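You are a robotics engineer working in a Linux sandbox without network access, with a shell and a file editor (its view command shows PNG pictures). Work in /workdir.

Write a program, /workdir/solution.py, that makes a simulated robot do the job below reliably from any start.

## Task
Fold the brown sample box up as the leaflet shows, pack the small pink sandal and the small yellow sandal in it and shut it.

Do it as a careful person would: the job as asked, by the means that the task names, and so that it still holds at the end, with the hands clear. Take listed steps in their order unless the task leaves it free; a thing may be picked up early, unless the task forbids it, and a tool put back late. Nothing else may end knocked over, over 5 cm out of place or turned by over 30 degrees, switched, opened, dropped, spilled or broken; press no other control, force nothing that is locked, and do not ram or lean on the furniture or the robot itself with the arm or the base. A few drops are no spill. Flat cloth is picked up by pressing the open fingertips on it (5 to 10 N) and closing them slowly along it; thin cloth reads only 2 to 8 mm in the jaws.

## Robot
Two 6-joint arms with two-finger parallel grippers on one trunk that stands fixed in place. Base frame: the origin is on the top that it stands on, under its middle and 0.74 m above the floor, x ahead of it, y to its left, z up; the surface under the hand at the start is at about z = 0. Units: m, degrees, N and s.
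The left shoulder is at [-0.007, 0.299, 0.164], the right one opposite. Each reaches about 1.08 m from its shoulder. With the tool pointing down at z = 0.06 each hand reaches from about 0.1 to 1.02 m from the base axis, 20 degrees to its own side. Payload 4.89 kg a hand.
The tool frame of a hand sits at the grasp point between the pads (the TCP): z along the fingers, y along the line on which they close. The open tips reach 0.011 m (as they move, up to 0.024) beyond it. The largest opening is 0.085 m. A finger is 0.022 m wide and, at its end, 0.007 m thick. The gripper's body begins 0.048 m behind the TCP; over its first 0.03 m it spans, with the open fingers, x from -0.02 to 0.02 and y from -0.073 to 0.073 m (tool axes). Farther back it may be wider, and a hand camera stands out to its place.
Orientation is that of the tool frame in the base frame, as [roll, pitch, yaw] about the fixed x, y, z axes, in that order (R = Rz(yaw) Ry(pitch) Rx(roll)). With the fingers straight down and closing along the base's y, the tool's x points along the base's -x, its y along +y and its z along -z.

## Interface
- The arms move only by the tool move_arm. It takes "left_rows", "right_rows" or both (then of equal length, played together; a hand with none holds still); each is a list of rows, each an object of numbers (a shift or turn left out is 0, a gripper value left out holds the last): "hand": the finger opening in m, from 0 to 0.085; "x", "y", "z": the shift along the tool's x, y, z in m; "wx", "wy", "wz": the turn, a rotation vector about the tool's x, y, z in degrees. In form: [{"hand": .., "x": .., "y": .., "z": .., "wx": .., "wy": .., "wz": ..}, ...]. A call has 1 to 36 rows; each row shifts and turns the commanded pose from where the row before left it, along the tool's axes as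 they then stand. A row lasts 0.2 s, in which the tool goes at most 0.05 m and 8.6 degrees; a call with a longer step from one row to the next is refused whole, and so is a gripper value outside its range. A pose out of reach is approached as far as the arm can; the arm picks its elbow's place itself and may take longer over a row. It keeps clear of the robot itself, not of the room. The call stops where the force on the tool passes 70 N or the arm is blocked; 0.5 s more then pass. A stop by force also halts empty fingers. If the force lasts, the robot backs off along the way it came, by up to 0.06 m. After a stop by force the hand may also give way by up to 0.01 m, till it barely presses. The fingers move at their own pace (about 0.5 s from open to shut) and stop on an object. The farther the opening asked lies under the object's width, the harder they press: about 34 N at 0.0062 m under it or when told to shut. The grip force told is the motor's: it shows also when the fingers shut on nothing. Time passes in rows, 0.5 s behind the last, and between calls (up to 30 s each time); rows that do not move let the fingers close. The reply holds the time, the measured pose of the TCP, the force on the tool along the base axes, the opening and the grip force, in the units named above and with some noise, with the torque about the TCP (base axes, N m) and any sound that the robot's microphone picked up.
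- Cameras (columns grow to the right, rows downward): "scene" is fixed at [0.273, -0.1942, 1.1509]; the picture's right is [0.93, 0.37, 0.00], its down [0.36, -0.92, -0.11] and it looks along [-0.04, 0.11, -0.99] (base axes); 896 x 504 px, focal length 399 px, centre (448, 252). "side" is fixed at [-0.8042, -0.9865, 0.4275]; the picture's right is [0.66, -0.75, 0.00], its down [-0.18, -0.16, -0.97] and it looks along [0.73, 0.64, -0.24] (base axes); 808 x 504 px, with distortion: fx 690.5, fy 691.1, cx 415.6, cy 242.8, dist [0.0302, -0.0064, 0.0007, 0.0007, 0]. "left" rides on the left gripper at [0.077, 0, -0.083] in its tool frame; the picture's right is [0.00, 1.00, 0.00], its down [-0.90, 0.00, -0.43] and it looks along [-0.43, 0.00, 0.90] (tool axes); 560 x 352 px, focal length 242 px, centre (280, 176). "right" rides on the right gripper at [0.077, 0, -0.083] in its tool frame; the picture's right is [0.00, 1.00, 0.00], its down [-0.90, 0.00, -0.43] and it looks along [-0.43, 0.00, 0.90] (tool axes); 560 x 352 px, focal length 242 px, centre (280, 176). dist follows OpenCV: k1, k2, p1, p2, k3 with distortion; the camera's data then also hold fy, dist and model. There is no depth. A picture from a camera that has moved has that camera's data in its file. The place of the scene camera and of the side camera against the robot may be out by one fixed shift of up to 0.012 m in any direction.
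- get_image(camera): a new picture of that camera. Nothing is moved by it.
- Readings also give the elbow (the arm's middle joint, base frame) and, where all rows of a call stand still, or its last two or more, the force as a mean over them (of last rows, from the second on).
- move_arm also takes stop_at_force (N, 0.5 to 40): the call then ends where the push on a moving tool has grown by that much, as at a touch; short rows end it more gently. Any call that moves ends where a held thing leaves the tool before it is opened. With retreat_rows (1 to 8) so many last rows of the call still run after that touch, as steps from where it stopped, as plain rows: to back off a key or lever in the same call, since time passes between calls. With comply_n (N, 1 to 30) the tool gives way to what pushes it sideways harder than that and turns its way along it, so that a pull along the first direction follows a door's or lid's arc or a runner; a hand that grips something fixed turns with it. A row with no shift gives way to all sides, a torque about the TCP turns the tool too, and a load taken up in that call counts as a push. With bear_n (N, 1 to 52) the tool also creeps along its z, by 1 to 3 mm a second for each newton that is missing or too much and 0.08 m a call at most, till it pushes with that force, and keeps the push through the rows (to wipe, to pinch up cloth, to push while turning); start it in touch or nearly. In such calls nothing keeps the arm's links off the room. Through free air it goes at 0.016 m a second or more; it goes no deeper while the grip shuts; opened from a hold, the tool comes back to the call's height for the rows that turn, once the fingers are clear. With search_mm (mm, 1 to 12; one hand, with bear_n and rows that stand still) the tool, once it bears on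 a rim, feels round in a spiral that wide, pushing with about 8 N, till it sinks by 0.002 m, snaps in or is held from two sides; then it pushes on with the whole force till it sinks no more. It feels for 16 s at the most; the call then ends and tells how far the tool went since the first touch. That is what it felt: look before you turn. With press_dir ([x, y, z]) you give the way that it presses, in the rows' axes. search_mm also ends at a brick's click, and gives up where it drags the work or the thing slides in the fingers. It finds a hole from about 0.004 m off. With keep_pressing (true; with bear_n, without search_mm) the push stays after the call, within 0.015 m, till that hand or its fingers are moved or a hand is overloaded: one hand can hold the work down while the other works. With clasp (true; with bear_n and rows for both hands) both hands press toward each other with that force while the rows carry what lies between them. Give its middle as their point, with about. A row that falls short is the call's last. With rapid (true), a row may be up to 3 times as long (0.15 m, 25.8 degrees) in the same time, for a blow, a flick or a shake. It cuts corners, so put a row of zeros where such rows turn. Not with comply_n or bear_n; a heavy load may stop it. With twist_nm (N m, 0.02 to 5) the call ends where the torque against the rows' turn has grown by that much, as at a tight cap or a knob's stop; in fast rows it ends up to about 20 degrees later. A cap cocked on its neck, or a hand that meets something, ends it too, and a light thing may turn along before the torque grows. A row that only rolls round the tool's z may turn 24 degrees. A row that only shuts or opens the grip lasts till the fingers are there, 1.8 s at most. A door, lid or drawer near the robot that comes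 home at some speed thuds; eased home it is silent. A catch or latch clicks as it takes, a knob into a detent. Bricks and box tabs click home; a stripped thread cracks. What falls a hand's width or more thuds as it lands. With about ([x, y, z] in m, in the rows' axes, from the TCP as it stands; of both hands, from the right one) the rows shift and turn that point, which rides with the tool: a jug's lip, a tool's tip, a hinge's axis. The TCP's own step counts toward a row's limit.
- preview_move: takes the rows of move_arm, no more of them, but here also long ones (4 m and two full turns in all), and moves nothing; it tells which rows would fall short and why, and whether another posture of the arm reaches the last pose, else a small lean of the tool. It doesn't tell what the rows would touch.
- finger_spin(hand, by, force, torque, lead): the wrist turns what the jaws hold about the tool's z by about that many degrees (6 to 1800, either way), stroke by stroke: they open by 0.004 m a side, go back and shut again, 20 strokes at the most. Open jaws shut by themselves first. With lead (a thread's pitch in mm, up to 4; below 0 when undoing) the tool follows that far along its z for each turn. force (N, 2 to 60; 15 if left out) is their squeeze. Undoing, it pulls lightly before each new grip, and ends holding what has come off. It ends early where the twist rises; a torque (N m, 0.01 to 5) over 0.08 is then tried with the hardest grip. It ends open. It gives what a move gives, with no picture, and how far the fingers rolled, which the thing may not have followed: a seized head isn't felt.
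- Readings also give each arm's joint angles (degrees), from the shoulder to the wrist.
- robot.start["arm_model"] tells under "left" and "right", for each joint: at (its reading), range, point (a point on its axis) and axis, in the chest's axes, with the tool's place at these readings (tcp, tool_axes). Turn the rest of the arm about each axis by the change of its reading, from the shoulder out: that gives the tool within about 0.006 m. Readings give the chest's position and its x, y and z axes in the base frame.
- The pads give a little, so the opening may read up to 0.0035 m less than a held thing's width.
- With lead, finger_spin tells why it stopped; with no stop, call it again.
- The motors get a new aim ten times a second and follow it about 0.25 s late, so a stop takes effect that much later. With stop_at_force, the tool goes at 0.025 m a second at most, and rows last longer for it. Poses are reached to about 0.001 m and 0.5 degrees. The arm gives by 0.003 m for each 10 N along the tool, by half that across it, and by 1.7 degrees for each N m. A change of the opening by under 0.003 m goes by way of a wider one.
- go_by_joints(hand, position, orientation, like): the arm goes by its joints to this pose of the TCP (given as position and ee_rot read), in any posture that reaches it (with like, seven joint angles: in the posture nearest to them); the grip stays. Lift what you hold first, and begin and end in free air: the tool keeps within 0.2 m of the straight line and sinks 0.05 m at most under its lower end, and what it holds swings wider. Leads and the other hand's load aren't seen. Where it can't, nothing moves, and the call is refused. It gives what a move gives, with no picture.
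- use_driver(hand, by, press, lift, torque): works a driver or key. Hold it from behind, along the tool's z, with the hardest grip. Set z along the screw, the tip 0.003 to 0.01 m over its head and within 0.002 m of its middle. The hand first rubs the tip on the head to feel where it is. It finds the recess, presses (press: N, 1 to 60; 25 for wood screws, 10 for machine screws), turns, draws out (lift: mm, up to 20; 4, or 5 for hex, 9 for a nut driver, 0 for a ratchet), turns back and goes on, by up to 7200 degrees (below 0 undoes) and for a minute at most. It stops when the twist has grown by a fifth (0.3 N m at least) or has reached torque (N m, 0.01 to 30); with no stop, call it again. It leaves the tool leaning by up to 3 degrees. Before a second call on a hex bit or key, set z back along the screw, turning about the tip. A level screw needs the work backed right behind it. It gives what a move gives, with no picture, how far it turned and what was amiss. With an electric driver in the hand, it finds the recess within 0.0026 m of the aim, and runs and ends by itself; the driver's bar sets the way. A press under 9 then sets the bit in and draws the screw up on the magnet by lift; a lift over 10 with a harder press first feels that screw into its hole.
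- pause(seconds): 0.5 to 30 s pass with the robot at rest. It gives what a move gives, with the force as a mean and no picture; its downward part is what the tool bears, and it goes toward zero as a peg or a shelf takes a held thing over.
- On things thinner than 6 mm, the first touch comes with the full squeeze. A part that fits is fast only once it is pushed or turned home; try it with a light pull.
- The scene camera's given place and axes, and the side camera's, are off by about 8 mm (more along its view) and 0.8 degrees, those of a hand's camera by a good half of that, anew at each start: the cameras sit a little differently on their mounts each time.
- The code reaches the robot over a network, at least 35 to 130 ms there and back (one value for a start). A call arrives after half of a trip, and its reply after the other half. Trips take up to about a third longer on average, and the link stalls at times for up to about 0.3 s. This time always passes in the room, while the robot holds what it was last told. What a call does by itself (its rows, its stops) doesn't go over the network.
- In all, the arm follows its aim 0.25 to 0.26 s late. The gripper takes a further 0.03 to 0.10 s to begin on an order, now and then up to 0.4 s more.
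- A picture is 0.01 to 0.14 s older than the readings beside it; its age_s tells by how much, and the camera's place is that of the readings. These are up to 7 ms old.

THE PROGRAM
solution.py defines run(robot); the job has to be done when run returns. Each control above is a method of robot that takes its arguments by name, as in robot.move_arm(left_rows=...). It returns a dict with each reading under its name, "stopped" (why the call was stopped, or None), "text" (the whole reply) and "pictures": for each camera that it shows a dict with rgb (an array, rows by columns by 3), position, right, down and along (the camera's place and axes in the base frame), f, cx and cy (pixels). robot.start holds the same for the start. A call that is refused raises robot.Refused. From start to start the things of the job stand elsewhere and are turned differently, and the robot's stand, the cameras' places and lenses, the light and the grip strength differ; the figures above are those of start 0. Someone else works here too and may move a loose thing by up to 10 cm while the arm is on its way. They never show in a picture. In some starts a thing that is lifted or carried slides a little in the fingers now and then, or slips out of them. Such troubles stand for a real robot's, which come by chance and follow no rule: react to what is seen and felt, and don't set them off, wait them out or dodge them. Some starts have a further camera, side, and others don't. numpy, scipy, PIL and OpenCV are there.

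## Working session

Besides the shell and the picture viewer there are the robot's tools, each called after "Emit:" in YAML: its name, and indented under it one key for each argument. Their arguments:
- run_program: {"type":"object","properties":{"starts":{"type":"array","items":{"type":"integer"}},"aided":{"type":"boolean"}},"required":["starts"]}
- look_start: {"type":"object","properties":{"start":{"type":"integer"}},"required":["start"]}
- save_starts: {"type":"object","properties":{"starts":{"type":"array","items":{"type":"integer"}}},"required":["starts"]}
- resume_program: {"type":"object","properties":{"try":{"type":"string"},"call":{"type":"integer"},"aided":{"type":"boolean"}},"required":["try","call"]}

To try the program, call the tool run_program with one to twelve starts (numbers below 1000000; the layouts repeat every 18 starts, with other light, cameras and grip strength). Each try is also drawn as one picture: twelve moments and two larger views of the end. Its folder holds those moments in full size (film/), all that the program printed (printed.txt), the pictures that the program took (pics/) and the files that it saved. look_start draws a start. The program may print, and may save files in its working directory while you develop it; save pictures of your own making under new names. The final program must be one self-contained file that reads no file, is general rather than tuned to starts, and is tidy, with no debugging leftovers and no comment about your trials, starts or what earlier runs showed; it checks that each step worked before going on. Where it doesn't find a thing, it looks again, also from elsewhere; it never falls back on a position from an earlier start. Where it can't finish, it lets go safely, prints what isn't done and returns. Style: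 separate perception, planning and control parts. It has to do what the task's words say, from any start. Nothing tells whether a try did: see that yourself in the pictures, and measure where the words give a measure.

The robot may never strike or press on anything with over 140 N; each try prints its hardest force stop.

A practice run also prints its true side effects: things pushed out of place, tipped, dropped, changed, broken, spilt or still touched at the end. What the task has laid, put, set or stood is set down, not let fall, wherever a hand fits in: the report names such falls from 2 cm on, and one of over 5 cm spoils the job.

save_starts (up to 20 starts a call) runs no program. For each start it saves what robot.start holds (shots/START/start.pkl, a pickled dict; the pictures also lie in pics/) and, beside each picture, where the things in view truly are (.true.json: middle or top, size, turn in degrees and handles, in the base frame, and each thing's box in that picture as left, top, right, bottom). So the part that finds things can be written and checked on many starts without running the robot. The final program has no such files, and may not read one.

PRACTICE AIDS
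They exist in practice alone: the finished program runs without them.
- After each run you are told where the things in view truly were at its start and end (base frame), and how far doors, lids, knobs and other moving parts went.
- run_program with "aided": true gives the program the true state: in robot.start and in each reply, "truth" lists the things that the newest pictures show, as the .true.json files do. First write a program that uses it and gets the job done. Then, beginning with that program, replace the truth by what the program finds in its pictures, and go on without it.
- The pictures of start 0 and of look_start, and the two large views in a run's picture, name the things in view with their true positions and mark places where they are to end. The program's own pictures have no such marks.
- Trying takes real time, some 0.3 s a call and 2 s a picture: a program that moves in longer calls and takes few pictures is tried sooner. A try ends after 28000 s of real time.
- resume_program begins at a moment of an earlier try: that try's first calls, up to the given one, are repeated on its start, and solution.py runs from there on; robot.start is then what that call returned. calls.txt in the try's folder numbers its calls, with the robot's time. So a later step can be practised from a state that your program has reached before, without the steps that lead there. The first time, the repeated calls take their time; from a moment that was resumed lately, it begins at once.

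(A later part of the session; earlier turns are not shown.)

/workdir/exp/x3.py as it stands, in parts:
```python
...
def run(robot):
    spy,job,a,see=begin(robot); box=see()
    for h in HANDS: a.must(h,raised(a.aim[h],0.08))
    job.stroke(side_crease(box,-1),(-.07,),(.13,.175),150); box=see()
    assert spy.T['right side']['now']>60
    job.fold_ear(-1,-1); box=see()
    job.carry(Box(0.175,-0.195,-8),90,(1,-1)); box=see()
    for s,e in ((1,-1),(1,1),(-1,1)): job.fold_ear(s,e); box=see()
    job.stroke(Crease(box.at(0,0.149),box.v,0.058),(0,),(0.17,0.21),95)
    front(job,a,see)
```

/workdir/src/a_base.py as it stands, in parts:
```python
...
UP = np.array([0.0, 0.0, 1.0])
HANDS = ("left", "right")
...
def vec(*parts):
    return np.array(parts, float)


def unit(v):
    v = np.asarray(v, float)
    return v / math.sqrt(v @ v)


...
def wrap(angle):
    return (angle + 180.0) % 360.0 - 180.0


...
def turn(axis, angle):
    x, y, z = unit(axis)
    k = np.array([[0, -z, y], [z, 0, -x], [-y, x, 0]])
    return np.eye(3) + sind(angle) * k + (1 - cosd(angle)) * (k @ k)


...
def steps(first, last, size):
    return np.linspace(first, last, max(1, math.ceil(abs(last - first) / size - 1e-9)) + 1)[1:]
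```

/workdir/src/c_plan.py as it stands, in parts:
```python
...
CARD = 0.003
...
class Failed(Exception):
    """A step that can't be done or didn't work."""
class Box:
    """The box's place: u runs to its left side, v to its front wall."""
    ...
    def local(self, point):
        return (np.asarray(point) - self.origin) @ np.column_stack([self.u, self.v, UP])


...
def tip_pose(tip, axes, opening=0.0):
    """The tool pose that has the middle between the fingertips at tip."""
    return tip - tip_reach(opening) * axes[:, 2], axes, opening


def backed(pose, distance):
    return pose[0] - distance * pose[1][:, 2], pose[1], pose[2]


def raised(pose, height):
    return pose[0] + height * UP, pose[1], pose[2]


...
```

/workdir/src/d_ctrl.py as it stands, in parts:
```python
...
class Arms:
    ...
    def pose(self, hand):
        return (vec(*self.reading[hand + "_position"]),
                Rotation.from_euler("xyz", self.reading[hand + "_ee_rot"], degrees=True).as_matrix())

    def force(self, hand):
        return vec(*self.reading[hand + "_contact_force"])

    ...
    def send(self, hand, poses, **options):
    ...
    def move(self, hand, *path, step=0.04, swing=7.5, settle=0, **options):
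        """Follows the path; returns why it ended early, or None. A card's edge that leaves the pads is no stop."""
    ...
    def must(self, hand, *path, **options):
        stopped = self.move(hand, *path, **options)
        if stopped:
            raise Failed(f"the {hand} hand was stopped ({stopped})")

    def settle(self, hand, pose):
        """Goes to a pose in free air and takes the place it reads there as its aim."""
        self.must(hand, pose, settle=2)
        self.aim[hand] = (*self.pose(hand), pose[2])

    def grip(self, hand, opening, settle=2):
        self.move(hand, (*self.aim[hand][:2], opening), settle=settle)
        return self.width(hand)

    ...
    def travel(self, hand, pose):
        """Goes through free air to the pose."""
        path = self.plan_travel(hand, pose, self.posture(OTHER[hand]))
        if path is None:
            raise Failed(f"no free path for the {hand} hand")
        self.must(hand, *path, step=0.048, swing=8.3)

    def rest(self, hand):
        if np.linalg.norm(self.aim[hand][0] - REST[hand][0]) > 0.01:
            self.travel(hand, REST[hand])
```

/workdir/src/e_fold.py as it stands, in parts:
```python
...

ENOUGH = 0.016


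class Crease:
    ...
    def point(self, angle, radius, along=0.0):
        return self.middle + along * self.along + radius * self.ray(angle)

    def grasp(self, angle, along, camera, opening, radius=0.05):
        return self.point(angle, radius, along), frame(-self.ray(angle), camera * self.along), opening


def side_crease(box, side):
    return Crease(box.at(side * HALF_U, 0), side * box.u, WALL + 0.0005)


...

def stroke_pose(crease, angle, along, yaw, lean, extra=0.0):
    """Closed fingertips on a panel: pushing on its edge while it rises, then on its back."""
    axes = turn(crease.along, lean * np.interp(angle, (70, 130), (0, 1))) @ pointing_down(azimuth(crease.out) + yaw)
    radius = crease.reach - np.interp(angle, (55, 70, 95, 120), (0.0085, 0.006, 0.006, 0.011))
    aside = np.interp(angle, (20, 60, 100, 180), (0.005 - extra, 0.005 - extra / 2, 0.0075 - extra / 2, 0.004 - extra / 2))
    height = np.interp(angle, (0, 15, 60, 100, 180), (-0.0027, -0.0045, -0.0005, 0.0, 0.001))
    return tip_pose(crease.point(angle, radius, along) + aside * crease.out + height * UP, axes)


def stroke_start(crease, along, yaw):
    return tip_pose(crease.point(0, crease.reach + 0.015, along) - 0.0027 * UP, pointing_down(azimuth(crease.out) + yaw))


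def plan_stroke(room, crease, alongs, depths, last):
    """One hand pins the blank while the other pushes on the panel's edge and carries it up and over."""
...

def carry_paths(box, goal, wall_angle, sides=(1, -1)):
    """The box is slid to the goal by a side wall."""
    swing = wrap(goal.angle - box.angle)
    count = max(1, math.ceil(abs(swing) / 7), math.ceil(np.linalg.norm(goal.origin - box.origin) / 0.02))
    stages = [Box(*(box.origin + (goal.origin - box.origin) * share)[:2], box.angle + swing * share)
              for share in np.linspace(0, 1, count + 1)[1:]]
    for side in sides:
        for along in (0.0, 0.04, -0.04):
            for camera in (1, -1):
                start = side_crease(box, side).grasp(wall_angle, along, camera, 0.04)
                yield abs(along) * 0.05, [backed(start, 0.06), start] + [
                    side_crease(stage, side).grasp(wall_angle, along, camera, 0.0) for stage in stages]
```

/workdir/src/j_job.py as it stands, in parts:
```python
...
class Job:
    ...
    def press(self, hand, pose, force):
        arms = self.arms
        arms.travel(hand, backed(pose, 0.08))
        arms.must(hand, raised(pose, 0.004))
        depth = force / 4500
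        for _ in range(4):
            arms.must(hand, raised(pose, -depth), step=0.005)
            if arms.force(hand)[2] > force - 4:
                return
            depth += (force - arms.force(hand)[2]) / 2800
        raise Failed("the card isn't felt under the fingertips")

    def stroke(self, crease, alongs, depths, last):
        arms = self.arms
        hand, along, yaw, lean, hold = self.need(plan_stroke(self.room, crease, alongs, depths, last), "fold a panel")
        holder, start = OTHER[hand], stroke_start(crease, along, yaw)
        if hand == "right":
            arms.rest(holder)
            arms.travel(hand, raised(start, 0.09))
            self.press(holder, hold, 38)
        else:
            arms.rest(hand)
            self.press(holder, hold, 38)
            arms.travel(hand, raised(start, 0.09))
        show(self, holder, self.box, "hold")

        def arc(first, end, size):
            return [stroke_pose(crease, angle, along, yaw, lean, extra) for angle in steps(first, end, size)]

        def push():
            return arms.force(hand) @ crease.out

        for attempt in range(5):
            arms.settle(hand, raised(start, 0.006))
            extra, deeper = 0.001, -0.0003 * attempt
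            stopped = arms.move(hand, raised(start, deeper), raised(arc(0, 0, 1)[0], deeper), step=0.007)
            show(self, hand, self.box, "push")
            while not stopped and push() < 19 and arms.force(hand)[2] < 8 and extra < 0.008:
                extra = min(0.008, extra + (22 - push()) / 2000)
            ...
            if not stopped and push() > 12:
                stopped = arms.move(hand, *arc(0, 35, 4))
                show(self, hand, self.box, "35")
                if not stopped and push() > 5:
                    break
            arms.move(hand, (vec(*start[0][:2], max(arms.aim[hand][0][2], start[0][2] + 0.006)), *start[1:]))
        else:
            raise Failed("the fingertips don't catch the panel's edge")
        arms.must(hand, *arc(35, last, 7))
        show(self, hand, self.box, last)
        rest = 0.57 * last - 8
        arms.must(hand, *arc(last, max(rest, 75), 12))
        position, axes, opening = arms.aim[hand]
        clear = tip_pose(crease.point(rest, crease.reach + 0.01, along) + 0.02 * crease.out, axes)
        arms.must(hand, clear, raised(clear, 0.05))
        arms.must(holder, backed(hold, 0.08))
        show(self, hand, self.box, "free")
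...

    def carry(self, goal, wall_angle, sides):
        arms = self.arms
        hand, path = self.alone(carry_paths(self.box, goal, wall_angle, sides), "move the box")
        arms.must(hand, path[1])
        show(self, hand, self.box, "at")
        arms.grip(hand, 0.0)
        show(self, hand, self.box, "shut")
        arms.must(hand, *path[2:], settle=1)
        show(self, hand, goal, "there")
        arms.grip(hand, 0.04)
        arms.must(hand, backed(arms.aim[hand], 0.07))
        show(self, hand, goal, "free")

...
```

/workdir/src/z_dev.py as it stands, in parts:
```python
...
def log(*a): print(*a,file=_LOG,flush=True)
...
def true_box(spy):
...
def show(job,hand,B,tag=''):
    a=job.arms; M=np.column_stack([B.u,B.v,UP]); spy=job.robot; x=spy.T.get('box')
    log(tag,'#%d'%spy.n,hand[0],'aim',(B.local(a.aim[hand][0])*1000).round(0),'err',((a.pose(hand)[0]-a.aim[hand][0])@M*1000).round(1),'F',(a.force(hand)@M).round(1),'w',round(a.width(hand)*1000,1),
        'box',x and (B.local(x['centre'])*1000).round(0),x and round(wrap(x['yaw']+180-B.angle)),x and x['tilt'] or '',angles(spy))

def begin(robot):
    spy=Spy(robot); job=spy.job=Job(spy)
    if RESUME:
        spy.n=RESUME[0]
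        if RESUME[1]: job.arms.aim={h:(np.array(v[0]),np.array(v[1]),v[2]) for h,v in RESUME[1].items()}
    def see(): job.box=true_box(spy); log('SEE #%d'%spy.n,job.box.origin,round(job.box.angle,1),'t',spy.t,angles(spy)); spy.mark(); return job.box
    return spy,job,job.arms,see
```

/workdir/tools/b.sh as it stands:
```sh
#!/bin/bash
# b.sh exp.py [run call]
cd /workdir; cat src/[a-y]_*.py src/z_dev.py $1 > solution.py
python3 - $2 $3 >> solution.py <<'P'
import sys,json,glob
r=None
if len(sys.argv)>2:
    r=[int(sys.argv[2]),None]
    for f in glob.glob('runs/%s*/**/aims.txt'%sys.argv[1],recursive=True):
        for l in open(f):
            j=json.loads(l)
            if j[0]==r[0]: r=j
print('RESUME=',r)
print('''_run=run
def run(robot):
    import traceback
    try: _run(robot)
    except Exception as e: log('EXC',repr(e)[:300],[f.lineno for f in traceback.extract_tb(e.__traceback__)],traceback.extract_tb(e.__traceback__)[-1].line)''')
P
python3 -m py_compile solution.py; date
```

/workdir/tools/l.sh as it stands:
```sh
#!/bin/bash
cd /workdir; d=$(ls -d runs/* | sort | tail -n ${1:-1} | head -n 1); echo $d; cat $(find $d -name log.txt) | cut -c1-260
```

```bash
cd /workdir; cat > exp/x6.py <<'E'
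QUIET=True
def run(robot):
    spy,job,a,see=begin(robot); box=see()
    for h in HANDS: a.must(h,raised(a.aim[h],0.08))
    cr=side_crease(box,-1)
    hand, along, yaw, lean, hold = plan_stroke(job.room, cr, (-.07,),(.13,.175),150)[1]
    start=stroke_start(cr,along,yaw); a.rest('left'); a.travel(hand,raised(start,0.09)); job.press('left',hold,38)
    def trial(z,roll,pitch,step,skew=0,n=3):
        out=[]
        for i in range(n):
            R=turn(cr.out,roll)@turn(cr.along,pitch)@turn(UP,skew)@start[1]
            low=0.011*abs(R[2,0])+0.007*abs(R[2,1])
            P=lambda r,h:tip_pose(cr.point(0,cr.reach+0.007+r,along)+(h+low-CARD/2)*UP,R)
            a.settle(hand,P(0.006,0.004))
            r=a.move(hand,P(0.006,z),step=0.007)
            r1=r; z1=a.pose(hand)[0][2]-P(0,0)[0][2]
            if not r: r=a.move(hand,P(-0.005,z),step=step)
            F=a.force(hand); p=a.pose(hand)[0]
            out.append(('S1' if r1 else 'S2' if r else 'ok')+' z%.1f>%.1f d%.1f F%.0f/%.0f H%.0f'%(z1*1000,(p[2]-P(0,0)[0][2])*1000,(p-P(0,0)[0])@cr.out*1000,F@cr.out,F[2],a.force('left')[2]))
            if r: a.move('left',raised(hold,-0.012),step=0.005)
        x=spy.T['box']; log(z,roll,pitch,step,skew,out,(box.local(x['centre'])*1000).round(0))
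    trial(0,0,0,0.007); trial(0,0,0,0.002); trial(0,3,0,0.007); trial(-0.0007,3,0,0.007); trial(-0.0007,0,3,0.007); trial(-0.0007,0,-3,0.007); trial(-0.0007,3,0,0.007,4); trial(-0.0007,0,0,0.007,4)
E
tools/b.sh exp/x6.py 021 31
```

```text
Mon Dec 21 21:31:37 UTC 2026
```

Emit:
resume_program:
  try: "021_start4"
  call: 31
  aided: true

```text
start 4: the program ran to its end; ended at 162 s after 80 calls; force stops 0; side effects: sample box is still touched; sample box right side is still touched; picture: runs/031_start4/film.png
truly, at the start (base frame, m): brown sample box middle [0.184, -0.26, 0.002], turned 173.0 degrees; small pink sandal middle [0.038, 0.195, 0.015], turned 5.0 degrees; brown sample box inside top [0.184, -0.262, 0.003], turned 173.0 degrees; small yellow sandal middle [0.106, 0.099, 0.015], turned -174.0 degrees; grey t-shirt middle [0.43, -0.019, 0.047]; folded teal t-shirt middle [0.467, -0.724, 0.029], turned -89.0 degrees; folded teal t-shirt middle [0.484, -0.719, 0.009], turned -91.0 degrees; brown sample box left front ear middle [0.327, -0.165, 0.002], turned to -0.0 degrees (shut 90.0, open 0.0); box leaflet middle [0.626, -0.286, 0.133], turned -88.0 degrees; jewel stud middle [0.438, 0.234, 0.022], turned 0.0 degrees; brown sample box left lid wing middle [0.274, -0.503, 0.002], turned to 0.0 degrees (shut 90.0, open 0.0); brown sample box inner wall middle [0.206, -0.082, 0.002], turned to -0.0 degrees (shut 90.0, open 0.0); brown sample box wall top middle [0.202, -0.113, 0.002], turned to -0.0 degrees (shut 90.0, open 0.0); brown sample box left side middle [0.314, -0.276, 0.002], turned to 0.0 degrees (shut 90.0, open 0.0); bent shank middle [0.257, 0.212, 0.035], turned 0.0 degrees; brown sample box left back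 ear middle [0.3, -0.388, 0.002], turned to 0.0 degrees (shut 90.0, open 0.0)
truly, at the end (base frame, m): brown sample box middle [0.227, -0.137, 0.002], turned -168.0 degrees; small pink sandal middle [0.038, 0.195, 0.015], turned 5.0 degrees; brown sample box inside top [0.227, -0.138, 0.003], turned -168.0 degrees; small yellow sandal middle [0.106, 0.099, 0.015], turned -174.0 degrees; brown sample box right front ear middle [0.076, -0.053, 0.002], turned to 0.7 degrees (shut 90.0, open 0.0); brown sample box front wall middle [0.203, -0.023, 0.002], turned to 0.1 degrees (shut 90.0, open 0.0); brown sample box right side middle [0.099, -0.164, 0.002], turned to -0.0 degrees (shut 90.0, open 0.0); brown sample box left front ear middle [0.312, -0.004, 0.029], turned to -5.8 degrees (shut 90.0, open 0.0); brown sample box wall top middle [0.196, 0.008, 0.002], turned to -0.0 degrees (shut 90.0, open 0.0); brown sample box left side middle [0.333, -0.115, 0.03], turned to 76.9 degrees (shut 90.0, open 0.0); brown sample box inner wall middle [0.19, 0.039, 0.002], turned to -0.0 degrees (shut 90.0, open 0.0); brown sample box back wall middle [0.251, -0.25, 0.002], turned to 0.0 degrees (shut 90.0, open 0.0); brown sample box right back ear middle [0.122, -0.274, 0.002], turned to 0.1 degrees (shut 90.0, open 0.0); grey t-shirt middle [0.43, -0.019, 0.047]; brown sample box left back ear middle [0.359, -0.224, 0.029], turned to -5.9 degrees (shut 90.0, open 0.0); brown sample box lid middle [0.273, -0.358, 0.002], turned to -0.0 degrees (shut 90.0, open 0.0)
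truly, parts that move: brown sample box left front ear turns from 90 (shut) to 0 (open) degrees: -0 at the start, -5.8 to -0 on the way, -5.8 at the end; brown sample box left lid wing turns from 90 (shut) to 0 (open) degrees: 0 at the start, 0 to 0 on the way, 0 at the end; brown sample box inner wall turns from 90 (shut) to 0 (open) degrees: -0 at the start, -0 to -0 on the way, -0 at the end; brown sample box wall top turns from 90 (shut) to 0 (open) degrees: -0 at the start, -0 to -0 on the way, -0 at the end; brown sample box left side turns from 90 (shut) to 0 (open) degrees: 0 at the start, 0 to 77 on the way, 76.9 at the end; brown sample box left back ear turns from 90 (shut) to 0 (open) degrees: 0 at the start, -5.9 to 0 on the way, -5.9 at the end; brown sample box right front ear turns from 90 (shut) to 0 (open) degrees: 0.8 at the start, 0.7 to 0.8 on the way, 0.7 at the end; brown sample box front wall turns from 90 (shut) to 0 (open) degrees: 0 at the start, 0 to 0.1 on the way, 0.1 at the end
```

```bash
cd /workdir; tools/l.sh
```

```text
runs/031_start4
SEE #31 [ 0.225 -0.135  0.   ] 11.8 t 0 lbe=-6 lfe=-6 ls=77 rfe=1
0 0 0 0.007 0 ['ok z-0.0>-0.1 d-2.4 F7/2 H38', 'ok z1.0>-0.1 d-2.7 F6/2 H37', 'ok z0.4>0.3 d-3.1 F7/0 H36'] [ 1. -1.  2.]
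0 0 0 0.002 0 ['ok z0.3>-0.0 d-2.8 F5/-0 H36', 'ok z-0.1>-0.2 d-3.2 F7/-0 H36', 'ok z0.4>-0.2 d-2.6 F1/0 H36'] [ 1. -1.  2.]
0 3 0 0.007 0 ['ok z0.2>-0.3 d-3.1 F5/-1 H36', 'ok z0.2>1.6 d-4.2 F2/5 H36', 'ok z0.3>1.6 d-4.3 F2/5 H35'] [ 1. -1.  2.]
-0.0007 3 0 0.007 0 ['ok z-0.4>-0.4 d-3.3 F7/2 H34', 'ok z-0.5>-0.1 d-3.8 F2/2 H36', 'ok z-0.1>-0.4 d-3.2 F6/5 H36'] [ 1. -1.  2.]
-0.0007 0 3 0.007 0 ['ok z-0.5>-0.6 d-3.5 F5/3 H36', 'ok z-0.4>-0.5 d-3.5 F6/6 H36', 'ok z-0.5>-0.6 d-3.3 F4/3 H36'] [ 2. -2.  2.]
-0.0007 0 -3 0.007 0 ['ok z-0.4>-0.4 d-3.4 F6/2 H36', 'ok z-0.5>-0.2 d-3.4 F7/3 H35', 'ok z-0.4>-0.5 d-3.2 F7/4 H35'] [ 2. -2.  2.]
-0.0007 3 0 0.007 4 ['ok z-0.4>1.1 d-4.4 F5/9 H36', 'ok z-0.4>1.2 d-4.2 F2/6 H35', 'ok z-0.4>0.4 d-4.3 F4/7 H36'] [ 2. -2.  2.]
-0.0007 0 0 0.007 4 ['ok z-0.4>-0.1 d-3.2 F5/1 H35', 'ok z-0.3>1.4 d-4.5 F4/10 H35', 'ok z-0.1>0.2 d-4.2 F7/2 H35'] [ 2. -2.  2.]
```

```bash
cd /workdir; cat > exp/x6.py <<'E'
QUIET=False
def run(robot):
    spy,job,a,see=begin(robot); box=see()
    for h in HANDS: a.must(h,raised(a.aim[h],0.08))
    cr=side_crease(box,-1)
    hand, along, yaw, lean, hold = plan_stroke(job.room, cr, (-.07,),(.13,.175),150)[1]
    start=stroke_start(cr,along,yaw); a.rest('left'); a.travel(hand,raised(start,0.09)); job.press('left',hold,42)
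    R=start[1]
    def trial(z,N,top=12,n=2):
        out=[]
        for i in range(n):
            cr=side_crease(true_box(spy),-1)
            P=lambda r,h:tip_pose(cr.point(0,cr.reach+0.007+r,along)+(h-CARD/2)*UP,R)
            a.settle(hand,P(0.004,0.004))
            a.move(hand,P(0.004,z),step=0.007)
            z1=a.pose(hand)[0][2]-P(0,0)[0][2]
            o=dict(bear_n=N,press_dir=list(map(float,R.T@-cr.out)))
            s=a.aim[hand]; t0=spy.t
            r,_=a.send(hand,[s]*4,**o); a.aim[hand]=(*a.pose(hand),0.0)
            F=a.force(hand); p=a.pose(hand)[0]
            msg='%s z%.1f>%.1f d%.1f F%.0f/%.0f t%.1f'%(r and r[:12],z1*1000,(p[2]-P(0,0)[0][2])*1000,(p-P(0,0)[0])@cr.out*1000,F@cr.out,F[2],spy.t-t0)
            s=a.aim[hand]; t0=spy.t
            r,_=a.send(hand,[(s[0]+cr.point(k,0.058)-cr.point(0,0.058)-0.001*k/top*UP,R,0.0) for k in steps(0,top,2.5)],**o); a.aim[hand]=(*a.pose(hand),0.0)
            F=a.force(hand); p=a.pose(hand)[0]
            msg+=' | %s z%.1f d%.1f F%.0f/%.1f rs%.1f t%.1f H%.0f'%(r and r[:12],(p[2]-P(0,0)[0][2])*1000,(p-P(0,0)[0])@cr.out*1000,F@cr.out,F[2],spy.T['right side']['now'],spy.t-t0,a.force('left')[2])
            a.move(hand,P(0.012,p[2]-P(0,0)[0][2]))
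            x=spy.T['box']; log(z,N,msg,(box.local(x['centre'])*1000).round(0),spy.T['right side']['now'])
            if a.force('left')[2]<25: a.move('left',raised(hold,-0.013),step=0.005)
    trial(0,8); trial(0,11); trial(0,14); trial(0.0005,11); trial(0,17); trial(0,11,40,1)
E
tools/b.sh exp/x6.py 021 31
```

```text
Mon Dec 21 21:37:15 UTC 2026
```

Emit:
resume_program:
  try: "021_start4"
  call: 31
  aided: true

```text
start 4: the program ran to its end; ended at 154 s after 63 calls; force stops 0; side effects: sample box is still touched; picture: runs/032_start4/film.png
truly, at the start (base frame, m): brown sample box middle [0.184, -0.26, 0.002], turned 173.0 degrees; small pink sandal middle [0.038, 0.195, 0.015], turned 5.0 degrees; brown sample box inside top [0.184, -0.262, 0.003], turned 173.0 degrees; small yellow sandal middle [0.106, 0.099, 0.015], turned -174.0 degrees; grey t-shirt middle [0.43, -0.019, 0.047]; folded teal t-shirt middle [0.467, -0.724, 0.029], turned -89.0 degrees; folded teal t-shirt middle [0.484, -0.719, 0.009], turned -91.0 degrees; brown sample box left front ear middle [0.327, -0.165, 0.002], turned to -0.0 degrees (shut 90.0, open 0.0); box leaflet middle [0.626, -0.286, 0.133], turned -88.0 degrees; jewel stud middle [0.438, 0.234, 0.022], turned 0.0 degrees; brown sample box left lid wing middle [0.274, -0.503, 0.002], turned to 0.0 degrees (shut 90.0, open 0.0); brown sample box inner wall middle [0.206, -0.082, 0.002], turned to -0.0 degrees (shut 90.0, open 0.0); brown sample box wall top middle [0.202, -0.113, 0.002], turned to -0.0 degrees (shut 90.0, open 0.0); brown sample box left side middle [0.314, -0.276, 0.002], turned to 0.0 degrees (shut 90.0, open 0.0); bent shank middle [0.257, 0.212, 0.035], turned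 0.0 degrees; brown sample box left back ear middle [0.3, -0.388, 0.002], turned to 0.0 degrees (shut 90.0, open 0.0)
truly, at the end (base frame, m): brown sample box middle [0.229, -0.137, 0.002], turned -168.0 degrees; small pink sandal middle [0.038, 0.195, 0.015], turned 5.0 degrees; brown sample box inside top [0.229, -0.139, 0.003], turned -168.0 degrees; small yellow sandal middle [0.106, 0.099, 0.015], turned -174.0 degrees; brown sample box front wall middle [0.204, -0.024, 0.002], turned to 0.1 degrees (shut 90.0, open 0.0); brown sample box right front ear middle [0.078, -0.054, 0.004], turned to 0.8 degrees (shut 90.0, open 0.0); brown sample box left front ear middle [0.314, -0.004, 0.029], turned to -5.8 degrees (shut 90.0, open 0.0); brown sample box wall top middle [0.198, 0.008, 0.002], turned to -0.0 degrees (shut 90.0, open 0.0); brown sample box left side middle [0.334, -0.115, 0.03], turned to 76.9 degrees (shut 90.0, open 0.0); brown sample box right side middle [0.101, -0.165, 0.004], turned to 5.0 degrees (shut 90.0, open 0.0); brown sample box inner wall middle [0.191, 0.039, 0.002], turned to -0.0 degrees (shut 90.0, open 0.0); brown sample box back wall middle [0.253, -0.25, 0.002], turned to 0.0 degrees (shut 90.0, open 0.0); grey t-shirt middle [0.43, -0.019, 0.047]; brown sample box left back ear middle [0.361, -0.224, 0.029], turned to -5.9 degrees (shut 90.0, open 0.0); brown sample box right back ear middle [0.125, -0.275, 0.004], turned to 0.1 degrees (shut 90.0, open 0.0); brown sample box lid middle [0.276, -0.358, 0.002], turned to -0.0 degrees (shut 90.0, open 0.0)
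truly, parts that move: brown sample box left front ear turns from 90 (shut) to 0 (open) degrees: -0 at the start, -5.8 to -0 on the way, -5.8 at the end; brown sample box left lid wing turns from 90 (shut) to 0 (open) degrees: 0 at the start, 0 to 0 on the way, 0 at the end; brown sample box inner wall turns from 90 (shut) to 0 (open) degrees: -0 at the start, -0 to -0 on the way, -0 at the end; brown sample box wall top turns from 90 (shut) to 0 (open) degrees: -0 at the start, -0 to -0 on the way, -0 at the end; brown sample box left side turns from 90 (shut) to 0 (open) degrees: 0 at the start, 0 to 77 on the way, 76.9 at the end; brown sample box left back ear turns from 90 (shut) to 0 (open) degrees: 0 at the start, -5.9 to 0 on the way, -5.9 at the end; brown sample box right front ear turns from 90 (shut) to 0 (open) degrees: 0.8 at the start, 0.8 to 0.8 on the way, 0.8 at the end; brown sample box front wall turns from 90 (shut) to 0 (open) degrees: 0 at the start, 0 to 0.1 on the way, 0.1 at the end
```

```bash
cd /workdir; tools/l.sh
```

```text
runs/032_start4
SEE #31 [ 0.225 -0.135  0.   ] 11.8 t 0 lbe=-6 lfe=-6 ls=77 rfe=1
0 8 None z0.3>0.4 d-2.4 F3/0 t1.4 | fell short z11.2 d-11.7 F-0/-0.4 rs-0.0 t1.6 H40 [-0. -1.  2.] -0.0
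0 8 None z-0.1>-0.3 d-2.4 F4/1 t1.4 | None z9.3 d-4.0 F6/-1.1 rs9.5 t1.5 H40 [ 1. -1.  2.] -0.0
0 11 None z-0.1>-0.3 d-3.2 F10/1 t1.3 | None z9.2 d-4.1 F9/-1.0 rs9.5 t1.6 H39 [ 2. -1.  2.] -0.0
0 11 None z-0.1>-0.2 d-2.4 F9/0 t1.4 | None z9.8 d-3.7 F10/0.0 rs9.7 t1.5 H39 [ 2. -2.  2.] -0.0
0 14 None z0.3>0.2 d-3.1 F12/3 t1.4 | fell short z10.5 d-18.6 F0/-0.6 rs-0.0 t1.5 H40 [ 2. -2.  2.] 0.0
0 14 fell short z0.3>2.3 d-7.3 F2/7 t1.3 | fell short z11.0 d-22.5 F0/-0.6 rs-0.0 t1.7 H39 [ 2. -2.  2.] 0.0
0.0005 11 fell short z0.7>2.4 d-6.1 F3/6 t1.4 | fell short z12.1 d-18.9 F0/0.3 rs-0.0 t1.6 H40 [ 2. -2.  2.] 0.0
0.0005 11 None z0.3>2.3 d-5.7 F4/7 t1.4 | fell short z11.6 d-17.7 F-1/0.1 rs-0.0 t1.6 H38 [ 2. -2.  2.] 0.0
0 17 None z-0.1>0.1 d-3.8 F14/3 t1.4 | fell short z10.6 d-11.6 F-0/0.9 rs0.5 t1.5 H39 [ 3. -3.  2.] 0.5
0 17 None z-0.3>-0.1 d-3.7 F14/5 t1.4 | None z9.5 d-4.8 F14/-0.4 rs10.1 t1.5 H38 [ 4. -3.  2.] -0.0
0 11 None z-0.2>-0.1 d-2.6 F10/2 t1.4 | fell short z36.1 d-25.8 F0/0.2 rs5.0 t3.8 H38 [ 4. -3.  2.] 5.0
```

```bash
cd /workdir; python3 - <<'E'
import re
s=open('src/j_job.py').read()
i=s.index("        def arc(first, end, size):"); j=s.index("        arms.must(hand, *arc(35, last, 7))")
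s=s[:i]+'''        def arc(first, end, size):
            return [stroke_pose(crease, angle, along, yaw, lean) for angle in steps(first, end, size)]

        for attempt in range(10):
            if self.lift_edge(hand, crease, start, (12, 12, 15, 10)[attempt % 4]):
                break
            arms.move(hand, (vec(*start[0][:2], max(arms.aim[hand][0][2], start[0][2] + 0.006)), *start[1:]))
            if arms.force(holder)[2] < 25:
                self.bear_down(holder, hold, 40)
        else:
            raise Failed("the fingertips don't catch the panel's edge")
'''+s[j:]
s=s.replace("arc(35, last, 7)","arc(42, last, 7)")
s=s.replace('''        arms.must(hand, raised(pose, 0.004))
        depth = force''','''        arms.must(hand, raised(pose, 0.004))
        self.bear_down(hand, pose, force)

    def bear_down(self, hand, pose, force):
        arms = self.arms
        depth = force''')
s=s.replace('''    def stroke(self''','''    def lift_edge(self, hand, crease, start, force):
        """Pushes on a flat panel's edge and takes it along upward; tells whether it came."""
        arms = self.arms
        arms.settle(hand, raised(start, 0.004))
        if arms.move(hand, raised(start, -0.0008), step=0.005):
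            return False
        if arms.push(hand, -crease.out, force, [vec(0, 0, 0)] * 5) or arms.force(hand)[2] > 6.5:
            show(self, hand, self.box, "over")
            return False
        show(self, hand, self.box, "push")
        rise = [crease.point(angle, crease.reach - 0.002) - crease.point(0, crease.reach - 0.002) for angle in steps(0, 40, 3.5)]
        stopped = arms.push(hand, -crease.out, force, rise)
        show(self, hand, self.box, "40")
        return not stopped and arms.force(hand) @ crease.out > 2.5

    def stroke(self''')
s=s.replace("self.press(holder, hold, 38)","self.press(holder, hold, 40)")
open('src/j_job.py','w').write(s)
s=open('src/d_ctrl.py').read()
s=s.replace('''    def settle(self''','''    def push(self, hand, direction, force, shifts):
        """Pushes that way with a steady force while the hand makes the shifts; returns why it was stopped, or None."""
        position, axes, opening = self.aim[hand]
        self.send(hand, [(position + shift, axes, opening) for shift in shifts],
                  bear_n=force, press_dir=[float(part) for part in direction @ axes])
        self.aim[hand] = (*self.pose(hand), opening)
        return self.reading["stopped"]

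    def settle(self''')
open('src/d_ctrl.py','w').write(s)
s=open('src/e_fold.py').read()
s=s.replace("yaw, lean, extra=0.0):","yaw, lean):").replace("(0.005 - extra, 0.005 - extra / 2, 0.0075 - extra / 2, 0.004 - extra / 2)","(0.004, 0.0045, 0.007, 0.0035)")
s=s.replace("crease.reach + 0.015, along) - 0.0027 * UP","crease.reach + 0.012, along) - CARD / 2 * UP")
open('src/e_fold.py','w').write(s)
E
sed -i 's/^def run/QUIET=False\ndef run/' exp/x3.py; tools/b.sh exp/x3.py 021 31
```

```text
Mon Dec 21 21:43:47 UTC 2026
```

Emit:
resume_program:
  try: "021_start4"
  call: 31
  aided: true

```text
start 4: the program ran to its end; ended at 187 s after 65 calls; force stops 0; side effects: none; picture: runs/033_start4/film.png
truly, at the start (base frame, m): brown sample box middle [0.184, -0.26, 0.002], turned 173.0 degrees; small pink sandal middle [0.038, 0.195, 0.015], turned 5.0 degrees; brown sample box inside top [0.184, -0.262, 0.003], turned 173.0 degrees; small yellow sandal middle [0.106, 0.099, 0.015], turned -174.0 degrees; grey t-shirt middle [0.43, -0.019, 0.047]; folded teal t-shirt middle [0.467, -0.724, 0.029], turned -89.0 degrees; folded teal t-shirt middle [0.484, -0.719, 0.009], turned -91.0 degrees; brown sample box left front ear middle [0.327, -0.165, 0.002], turned to -0.0 degrees (shut 90.0, open 0.0); box leaflet middle [0.626, -0.286, 0.133], turned -88.0 degrees; jewel stud middle [0.438, 0.234, 0.022], turned 0.0 degrees; brown sample box left lid wing middle [0.274, -0.503, 0.002], turned to 0.0 degrees (shut 90.0, open 0.0); brown sample box inner wall middle [0.206, -0.082, 0.002], turned to -0.0 degrees (shut 90.0, open 0.0); brown sample box wall top middle [0.202, -0.113, 0.002], turned to -0.0 degrees (shut 90.0, open 0.0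); brown sample box left side middle [0.314, -0.276, 0.002], turned to 0.0 degrees (shut 90.0, open 0.0); bent shank middle [0.257, 0.212, 0.035], turned 0.0 degrees; brown sample box left back ear middle [0.3, -0.388, 0.002], turned to 0.0 degrees (shut 90.0, open 0.0)
truly, at the end (base frame, m): brown sample box middle [0.178, -0.158, 0.002], turned 180.0 degrees; small pink sandal middle [0.038, 0.195, 0.015], turned 5.0 degrees; small yellow sandal middle [0.106, 0.099, 0.015], turned -174.0 degrees; brown sample box left back ear middle [0.268, -0.258, 0.038], turned to 56.0 degrees (shut 90.0, open 0.0); brown sample box left side middle [0.291, -0.158, 0.029], turned to 67.6 degrees (shut 90.0, open 0.0); brown sample box back wall middle [0.178, -0.273, 0.002], turned to 0.0 degrees (shut 90.0, open 0.0); brown sample box left lid wing middle [0.297, -0.388, 0.002], turned to 0.0 degrees (shut 90.0, open 0.0); brown sample box right back ear middle [0.08, -0.257, 0.039], turned to 56.2 degrees (shut 90.0, open 0.0); brown sample box lid middle [0.177, -0.384, 0.002], turned to -0.0 degrees (shut 90.0, open 0.0); brown sample box left front ear middle [0.294, -0.046, 0.027], turned to -5.8 degrees (shut 90.0, open 0.0); brown sample box right side middle [0.06, -0.157, 0.025], turned to 54.7 degrees (shut 90.0, open 0.0); brown sample box front wall middle [0.179, -0.042, 0.002], turned to 0.0 degrees (shut 90.0, open 0.0); brown sample box right lid wing middle [0.058, -0.387, 0.002], turned to 0.4 degrees (shut 90.0, open 0.0); brown sample box wall top middle [0.179, -0.009, 0.002], turned to 0.0 degrees (shut 90.0, open 0.0); brown sample box lid flap middle [0.177, -0.49, 0.002], turned to 0.0 degrees (shut 90.0, open 0.0); brown sample box right front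 ear middle [0.061, -0.044, 0.026], turned to 1.1 degrees (shut 90.0, open 0.0)
truly, parts that move: brown sample box left front ear turns from 90 (shut) to 0 (open) degrees: -0 at the start, -5.8 to -0 on the way, -5.8 at the end; brown sample box left lid wing turns from 90 (shut) to 0 (open) degrees: 0 at the start, 0 to 0 on the way, 0 at the end; brown sample box inner wall turns from 90 (shut) to 0 (open) degrees: -0 at the start, -0 to -0 on the way, 0 at the end; brown sample box wall top turns from 90 (shut) to 0 (open) degrees: -0 at the start, -0 to -0 on the way, 0 at the end; brown sample box left side turns from 90 (shut) to 0 (open) degrees: 0 at the start, 0 to 78 on the way, 67.6 at the end; brown sample box left back ear turns from 90 (shut) to 0 (open) degrees: 0 at the start, -5.9 to 105.8 on the way, 56 at the end; brown sample box right front ear turns from 90 (shut) to 0 (open) degrees: 0.8 at the start, -9.5 to 1.8 on the way, 1.1 at the end; brown sample box front wall turns from 90 (shut) to 0 (open) degrees: 0 at the start, 0 to 0.2 on the way, 0 at the end
```

```bash
cd /workdir; tools/l.sh
```

```text
runs/033_start4
SEE #31 [ 0.225 -0.135  0.   ] 11.8 t 0 lbe=-6 lfe=-6 ls=77 rfe=1
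hold #39 l aim [35. 69. 14.] err [ 0.2 -0.7 13.3] F [-6.1 12.1 40.9] w 0.0 box [0. 0. 2.] 0  lbe=-6 lfe=-6 ls=77 rfe=1
push #42 r aim [-165.   70.   24.] err [0. 0. 0.] F [-3.7  0.8  4. ] w 0.0 box [-0. -1.  2.] 0  lbe=-6 lfe=-6 ls=77 rfe=1
40 #43 r aim [-144.   71.   59.] err [0. 0. 0.] F [ 0.1  0.8 -1. ] w 0.0 box [ 1. -1.  2.] 0  lbe=-6 lfe=-6 ls=77 rfe=1 rs=5
push #47 r aim [-168.   71.   24.] err [0. 0. 0.] F [-10.7  -0.1   5. ] w 0.0 box [ 2. -2.  2.] 0  lbe=-6 lfe=-6 ls=77 rfe=1 rs=5
40 #48 r aim [-139.   70.   60.] err [0. 0. 0.] F [-0.6 -0.2  0.4] w 0.0 box [ 2. -2.  2.] 0  lbe=-6 lfe=-6 ls=77 rfe=1 rs=5
push #52 r aim [-168.   70.   24.] err [0. 0. 0.] F [-14.1  -0.5   2.8] w 0.0 box [ 3. -3.  2.] 0  lbe=-6 lfe=-6 ls=77 rfe=1 rs=5
40 #53 r aim [-146.   71.   60.] err [0. 0. 0.] F [-0.1  0.5 -1.2] w 0.0 box [ 3. -3.  2.] 0  lbe=-6 lfe=-6 ls=77 rfe=1 rs=10
push #57 r aim [-169.   71.   24.] err [0. 0. 0.] F [-11.    0.6   4.2] w 0.0 box [ 3. -3.  2.] 0  lbe=-6 lfe=-6 ls=77 rfe=1 rs=10
40 #58 r aim [-137.   70.   59.] err [0. 0. 0.] F [0.5 0.5 0.1] w 0.0 box [ 3. -3.  2.] 0  lbe=-6 lfe=-6 ls=77 rfe=1 rs=12
push #62 r aim [-168.   70.   24.] err [0. 0. 0.] F [-11.6   0.6   5.3] w 0.0 box [ 3. -3.  2.] 0  lbe=-6 lfe=-6 ls=77 rfe=1 rs=12
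40 #63 r aim [-150.   70.   59.] err [0. 0. 0.] F [-1.2  1.1  0.5] w 0.0 box [ 3. -3.  2.] 0  lbe=-6 lfe=-6 ls=77 rfe=1 rs=15
push #67 r aim [-167.   70.   24.] err [0. 0. 0.] F [-12.2   1.2   2.5] w 0.0 box [ 3. -3.  2.] 0  lbe=-6 lfe=-6 ls=77 rfe=1 rs=15
40 #68 r aim [-148.   70.   59.] err [0. 0. 0.] F [-4.3 -0.7 -1.4] w 0.0 box [ 3. -3.  2.] 0  lbe=-6 lfe=-6 ls=77 rfe=1 rs=52
150 #69 r aim [-75.  70.  48.] err [0.5 0.9 5.7] F [-6.5 -0.2  7.6] w 0.0 box [ 3. -3.  2.] 0  lbe=-6 lfe=-6 ls=77 rbe=-10 rfe=-10 rs=140
free #72 r aim [-138.   70.  143.] err [0.5 0.2 1.4] F [ 0.3  0.1 -0.3] w 0.0 box [ 3. -3.  2.] 0  lbe=-6 lfe=-6 ls=77 rbe=-1 rfe=-1 rs=71
SEE #72 [ 0.228 -0.137  0.   ] 11.8 t 140.5 lbe=-6 lfe=-6 ls=77 rbe=-1 rfe=-1 rs=71
above #75 l aim [-107.  -74.   24.] err [-0.3 -0.6  0.2] F [-0.8 -0.1  0. ] w 77.1 box [0. 0. 2.] 0  lbe=-6 ls=77 rbe=-1 rfe=-1 rs=71
planted #76 l aim [-107.  -74.   15.] err [-0.5 -0.3  3.7] F [-0.8  2.5  7.8] w 78.3 box [1. 1. 2.] 0  lbe=-6 ls=77 rbe=2 rfe=-1 rs=71
  NOTE #77 ['stopped in row 2 (left hand): the held thing left the tool; the commanded pose is now the measured one'] [([0.1397, -0.2306, 0.021], [-0.9, 0.3, 1.5], [0.01, -0.01, 0.0])]
  NOTE #78 ['stopped in row 7 (left hand): the held thing left the tool; the commanded pose is now the measured one'] [([0.1609, -0.2311, 0.0211], [0.2, -2.4, 1.4], [0.05, -0.03, 0.0])]
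sweep #79 l aim [-72. -55.  23.] err [-0.4 -0.8  2.6] F [ 0.1 -2.1  6.1] w 30.7 box [3. 5. 2.] 2  lbe=-6 lfe=-6 ls=77 rbe=115 rfe=-1 rs=72
  NOTE #81 ['stopped in row 3 (left hand): the held thing left the tool; the commanded pose is now the measured one'] [([0.1645, -0.2272, 0.0427], [0.5, -0.4, 0.5], [0.0, 0.03, -0.02])]
free #82 l aim [-80. -76. 113.] err [-0.7 -0.  -0.7] F [-0.5 -0.2 -0.2] w 65.2 box [-1. 15.  2.] 0  lbe=-6 ls=77 rbe=57 rfe=-1 rs=65
SEE #82 [ 0.224 -0.123  0.   ] 11.6 t 165.0 lbe=-6 ls=77 rbe=57 rfe=-1 rs=65
at #84 l aim [-102.    0.   52.] err [ 0.1 -0.1 -1.3] F [-0.2  0.6  1. ] w 40.0 box [ 7. -2.  2.] -1  lbe=-6 lfe=-6 ls=77 rbe=57 rfe=-1 rs=37
shut #85 l aim [-102.    0.   52.] err [-0.8  0.2 -1.3] F [-0.  -0.5  0.4] w 0.0 box [ 7. -2.  2.] -1  lbe=-6 lfe=-6 ls=77 rbe=57 rs=54
there #86 l aim [-102.    0.   52.] err [-1.2  0.4 -1.2] F [ 0.6 -0.3  0.9] w 0.0 box [ 9. 40.  2.] 17  lbe=-6 lfe=-6 ls=76 rbe=56 rfe=2 rs=44
free #88 l aim [-102.    0.  122.] err [-0.3 -0.8 -0.9] F [ 0.3  0.8 -0.2] w 40.0 box [-4. 20.  2.] 11  lbe=-6 lfe=-6 ls=76 rbe=56 rfe=1 rs=54
SEE #88 [ 0.174 -0.175  0.   ] 2.5 t 174.4 lbe=-6 lfe=-6 ls=76 rbe=56 rfe=1 rs=54
above #90 l aim [107. -74.  24.] err [ 0.4  0.7 -1.5] F [0.2 0.6 0. ] w 76.8 box [0. 0. 2.] 0  lbe=-4 lfe=-6 ls=77 rbe=56 rs=54
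planted #91 l aim [107. -74.  15.] err [0.1 0.6 3.3] F [ 1.1  2.5 11.6] w 78.3 box [0. 0. 2.] 0  lbe=-1 lfe=-6 ls=78 rbe=56 rs=54
  NOTE #92 ['stopped in row 14 (left hand): the held thing left the tool; the commanded pose is now the measured one'] [([0.2482, -0.2298, 0.0266], [-1.9, -1.1, 3.9], [0.04, -0.02, 0.03])]
sweep #93 l aim [ 72. -55.  23.] err [ 1.1 -0.6  2.7] F [ 1.  -0.9  8.1] w 32.8 box [ 3. 14.  2.] -4  lbe=106 lfe=-6 ls=73 rbe=56 rs=55
  NOTE #95 ['stopped in row 3 (left hand): the held thing left the tool; the commanded pose is now the measured one'] [([0.2577, -0.2471, 0.0422], [-0.9, 0.4, 1.0], [-0.02, 0.01, -0.03])]
free #96 l aim [ 80. -76. 113.] err [-0.4  0.8 -2.4] F [ 0.1 -0.  -0.9] w 65.1 box [ 5. 17.  2.] -3  lbe=56 lfe=-6 ls=68 rbe=56 rs=55
SEE #96 [ 0.178 -0.158  0.   ] -0.2 t 187.1 lbe=56 lfe=-6 ls=68 rbe=56 rs=55
EXC Failed('no room to fold an ear') [805, 798, 696, 676, 606] raise Failed(f"no room to {what}")
```

```bash
cd /workdir; python3 - <<'E'
s=open('src/j_job.py').read()
i=s.index("        rise = [crease.point(angle"); j=s.index("    def stroke(self")
s=s[:i]+'''        position, axes, _ = arms.aim[hand]
        position = position - np.clip(-0.00028 * (-arms.force(hand) @ crease.out), 0, 0.004) * crease.out
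        strain = arms.force(hand) @ crease.out
        stopped = arms.move(hand, *[(position + up * UP - (inward + extra * up / 0.03 - 0.00028 * strain) * crease.out, axes, 0.0)
                                    for up, inward in EDGE_RISE])
        show(self, hand, self.box, "40")
        return not stopped and arms.force(hand) @ crease.out > 2.5

'''+s[j:]
s=s.replace("        position = position - np.clip(-0.00028 * (-arms.force(hand) @ crease.out), 0, 0.004) * crease.out\n        strain = arms.force(hand) @ crease.out\n","")
s=s.replace("(inward + extra * up / 0.03 - 0.00028 * strain)","(inward + extra * up / 0.03)")
s=s.replace("def lift_edge(self, hand, crease, start, force):","def lift_edge(self, hand, crease, start, extra):")
s=s.replace("arms.push(hand, -crease.out, force, [vec(0, 0, 0)] * 5)","arms.push(hand, -crease.out, 10, [vec(0, 0, 0)] * 6)")
s=s.replace("(12, 12, 15, 10)[attempt % 4]","0.0012 * min(attempt, 4)")
open('src/j_job.py','w').write(s)
s=open('src/e_fold.py').read()
s=s.replace("ENOUGH = 0.016\n","ENOUGH = 0.016\nEDGE_RISE = ((0.004, 0.005), (0.01, 0.0065), (0.016, 0.0085), (0.022, 0.0115), (0.028, 0.016), (0.033, 0.021))\n")
i=s.index("def carry_paths")
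s=s[:i]+'''def carry_paths(box, goal, sides=(1, -1)):
    """The box is slid to the goal by a side wall."""
    swing = wrap(goal.angle - box.angle)
    count = max(1, math.ceil(abs(swing) / 7), math.ceil(np.linalg.norm(goal.origin - box.origin) / 0.02))
    stages = [Box(*(box.origin + (goal.origin - box.origin) * share)[:2], box.angle + swing * share)
              for share in np.linspace(0, 1, count + 1)[1:]]
    for side in sides:
        for along in (0.0, 0.03, -0.03):
            for camera in (1, -1):
                crease = side_crease(box, side)
                held = crease.grasp(90, along, camera, 0.0)
                start = (held[0] + 0.016 * crease.out, held[1], 0.07)
                yield abs(along) * 0.05, [backed(start, 0.06), start, (*held[:2], 0.035), held] + [
                    side_crease(stage, side).grasp(90, along, camera, 0.0) for stage in stages]
'''
open('src/e_fold.py','w').write(s)
s=open('src/j_job.py').read()
s=s.replace("def carry(self, goal, wall_angle, sides):","def carry(self, goal, sides):").replace("carry_paths(self.box, goal, wall_angle, sides)","carry_paths(self.box, goal, sides)")
s=s.replace('''        arms.grip(hand, 0.0)
        show(self, hand, self.box, "shut")
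        arms.must(hand, *path[2:], settle=1)''','''        arms.must(hand, path[2], path[3], step=0.008, settle=2)
        show(self, hand, self.box, "shut")
        arms.must(hand, *path[4:], settle=1)''')
s=s.replace('''        arms.grip(hand, 0.04)
        arms.must(hand, backed(arms.aim[hand], 0.07))''','''        position, axes, _ = arms.aim[hand]
        out = unit((position - goal.origin) @ goal.u * goal.u)
        clear = (position + 0.016 * out, axes, 0.07)
        arms.must(hand, (position, axes, 0.035), (position, axes, 0.035), clear, clear, backed(clear, 0.07))''')
open('src/j_job.py','w').write(s)
E
sed -i 's/,90,(1,-1))/,(1,-1))/' exp/x3.py; sed -n '/def lift_edge/,/def stroke/p' src/j_job.py; tools/b.sh exp/x3.py 021 31
```

```text
    def lift_edge(self, hand, crease, start, extra):
        """Pushes on a flat panel's edge and takes it along upward; tells whether it came."""
        arms = self.arms
        arms.settle(hand, raised(start, 0.004))
        if arms.move(hand, raised(start, -0.0008), step=0.005):
            return False
        if arms.push(hand, -crease.out, 10, [vec(0, 0, 0)] * 6) or arms.force(hand)[2] > 6.5:
            show(self, hand, self.box, "over")
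            return False
        show(self, hand, self.box, "push")
        position, axes, _ = arms.aim[hand]
        stopped = arms.move(hand, *[(position + up * UP - (inward + extra * up / 0.03) * crease.out, axes, 0.0)
                                    for up, inward in EDGE_RISE])
        show(self, hand, self.box, "40")
        return not stopped and arms.force(hand) @ crease.out > 2.5

    def stroke(self, crease, alongs, depths, last):
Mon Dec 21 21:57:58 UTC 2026
```

Emit:
resume_program:
  try: "021_start4"
  call: 31
  aided: true

```text
start 4: the program ran to its end; ended at 153 s after 39 calls; force stops 0; side effects: none; picture: runs/034_start4/film.png
truly, at the start (base frame, m): brown sample box middle [0.184, -0.26, 0.002], turned 173.0 degrees; small pink sandal middle [0.038, 0.195, 0.015], turned 5.0 degrees; brown sample box inside top [0.184, -0.262, 0.003], turned 173.0 degrees; small yellow sandal middle [0.106, 0.099, 0.015], turned -174.0 degrees; grey t-shirt middle [0.43, -0.019, 0.047]; folded teal t-shirt middle [0.467, -0.724, 0.029], turned -89.0 degrees; folded teal t-shirt middle [0.484, -0.719, 0.009], turned -91.0 degrees; brown sample box left front ear middle [0.327, -0.165, 0.002], turned to -0.0 degrees (shut 90.0, open 0.0); box leaflet middle [0.626, -0.286, 0.133], turned -88.0 degrees; jewel stud middle [0.438, 0.234, 0.022], turned 0.0 degrees; brown sample box left lid wing middle [0.274, -0.503, 0.002], turned to 0.0 degrees (shut 90.0, open 0.0); brown sample box inner wall middle [0.206, -0.082, 0.002], turned to -0.0 degrees (shut 90.0, open 0.0); brown sample box wall top middle [0.202, -0.113, 0.002], turned to -0.0 degrees (shut 90.0, open 0.0); brown sample box left side middle [0.314, -0.276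, 0.002], turned to 0.0 degrees (shut 90.0, open 0.0); bent shank middle [0.257, 0.212, 0.035], turned 0.0 degrees; brown sample box left back ear middle [0.3, -0.388, 0.002], turned to 0.0 degrees (shut 90.0, open 0.0)
truly, at the end (base frame, m): brown sample box middle [0.183, -0.187, 0.002], turned 173.0 degrees; small pink sandal middle [0.038, 0.195, 0.015], turned 5.0 degrees; brown sample box inside top [0.183, -0.188, 0.003], turned 173.0 degrees; small yellow sandal middle [0.106, 0.099, 0.015], turned -174.0 degrees; brown sample box left back ear middle [0.258, -0.294, 0.037], turned to 59.4 degrees (shut 90.0, open 0.0); brown sample box left side middle [0.293, -0.2, 0.029], turned to 70.4 degrees (shut 90.0, open 0.0); brown sample box back wall middle [0.169, -0.302, 0.002], turned to 0.0 degrees (shut 90.0, open 0.0); brown sample box right back ear middle [0.085, -0.274, 0.037], turned to 59.3 degrees (shut 90.0, open 0.0); brown sample box left lid wing middle [0.275, -0.429, 0.002], turned to 0.0 degrees (shut 90.0, open 0.0); brown sample box lid middle [0.156, -0.411, 0.002], turned to -0.0 degrees (shut 90.0, open 0.0); brown sample box right side middle [0.073, -0.174, 0.029], turned to 71.0 degrees (shut 90.0, open 0.0); brown sample box left front ear middle [0.309, -0.088, 0.028], turned to -5.8 degrees (shut 90.0, open 0.0); brown sample box front wall middle [0.197, -0.072, 0.002], turned to 0.0 degrees (shut 90.0, open 0.0); brown sample box right lid wing middle [0.037, -0.401, 0.002], turned to 0.4 degrees (shut 90.0, open 0.0); brown sample box wall top middle [0.2, -0.04, 0.002], turned to -0.0 degrees (shut 90.0, open 0.0); brown sample box lid flap middle [0.144, -0.517, 0.002], turned to 0.0 degrees (shut 90.0, open 0.0)
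truly, parts that move: brown sample box left front ear turns from 90 (shut) to 0 (open) degrees: -0 at the start, -5.8 to -0 on the way, -5.8 at the end; brown sample box left lid wing turns from 90 (shut) to 0 (open) degrees: 0 at the start, 0 to 0 on the way, 0 at the end; brown sample box inner wall turns from 90 (shut) to 0 (open) degrees: -0 at the start, -0 to -0 on the way, -0 at the end; brown sample box wall top turns from 90 (shut) to 0 (open) degrees: -0 at the start, -0 to -0 on the way, -0 at the end; brown sample box left side turns from 90 (shut) to 0 (open) degrees: 0 at the start, 0 to 87.8 on the way, 70.4 at the end; brown sample box left back ear turns from 90 (shut) to 0 (open) degrees: 0 at the start, -5.9 to 116.8 on the way, 59.4 at the end; brown sample box right front ear turns from 90 (shut) to 0 (open) degrees: 0.8 at the start, -13.4 to 0.8 on the way, -1.9 at the end; brown sample box front wall turns from 90 (shut) to 0 (open) degrees: 0 at the start, 0 to 0.1 on the way, 0 at the end
```

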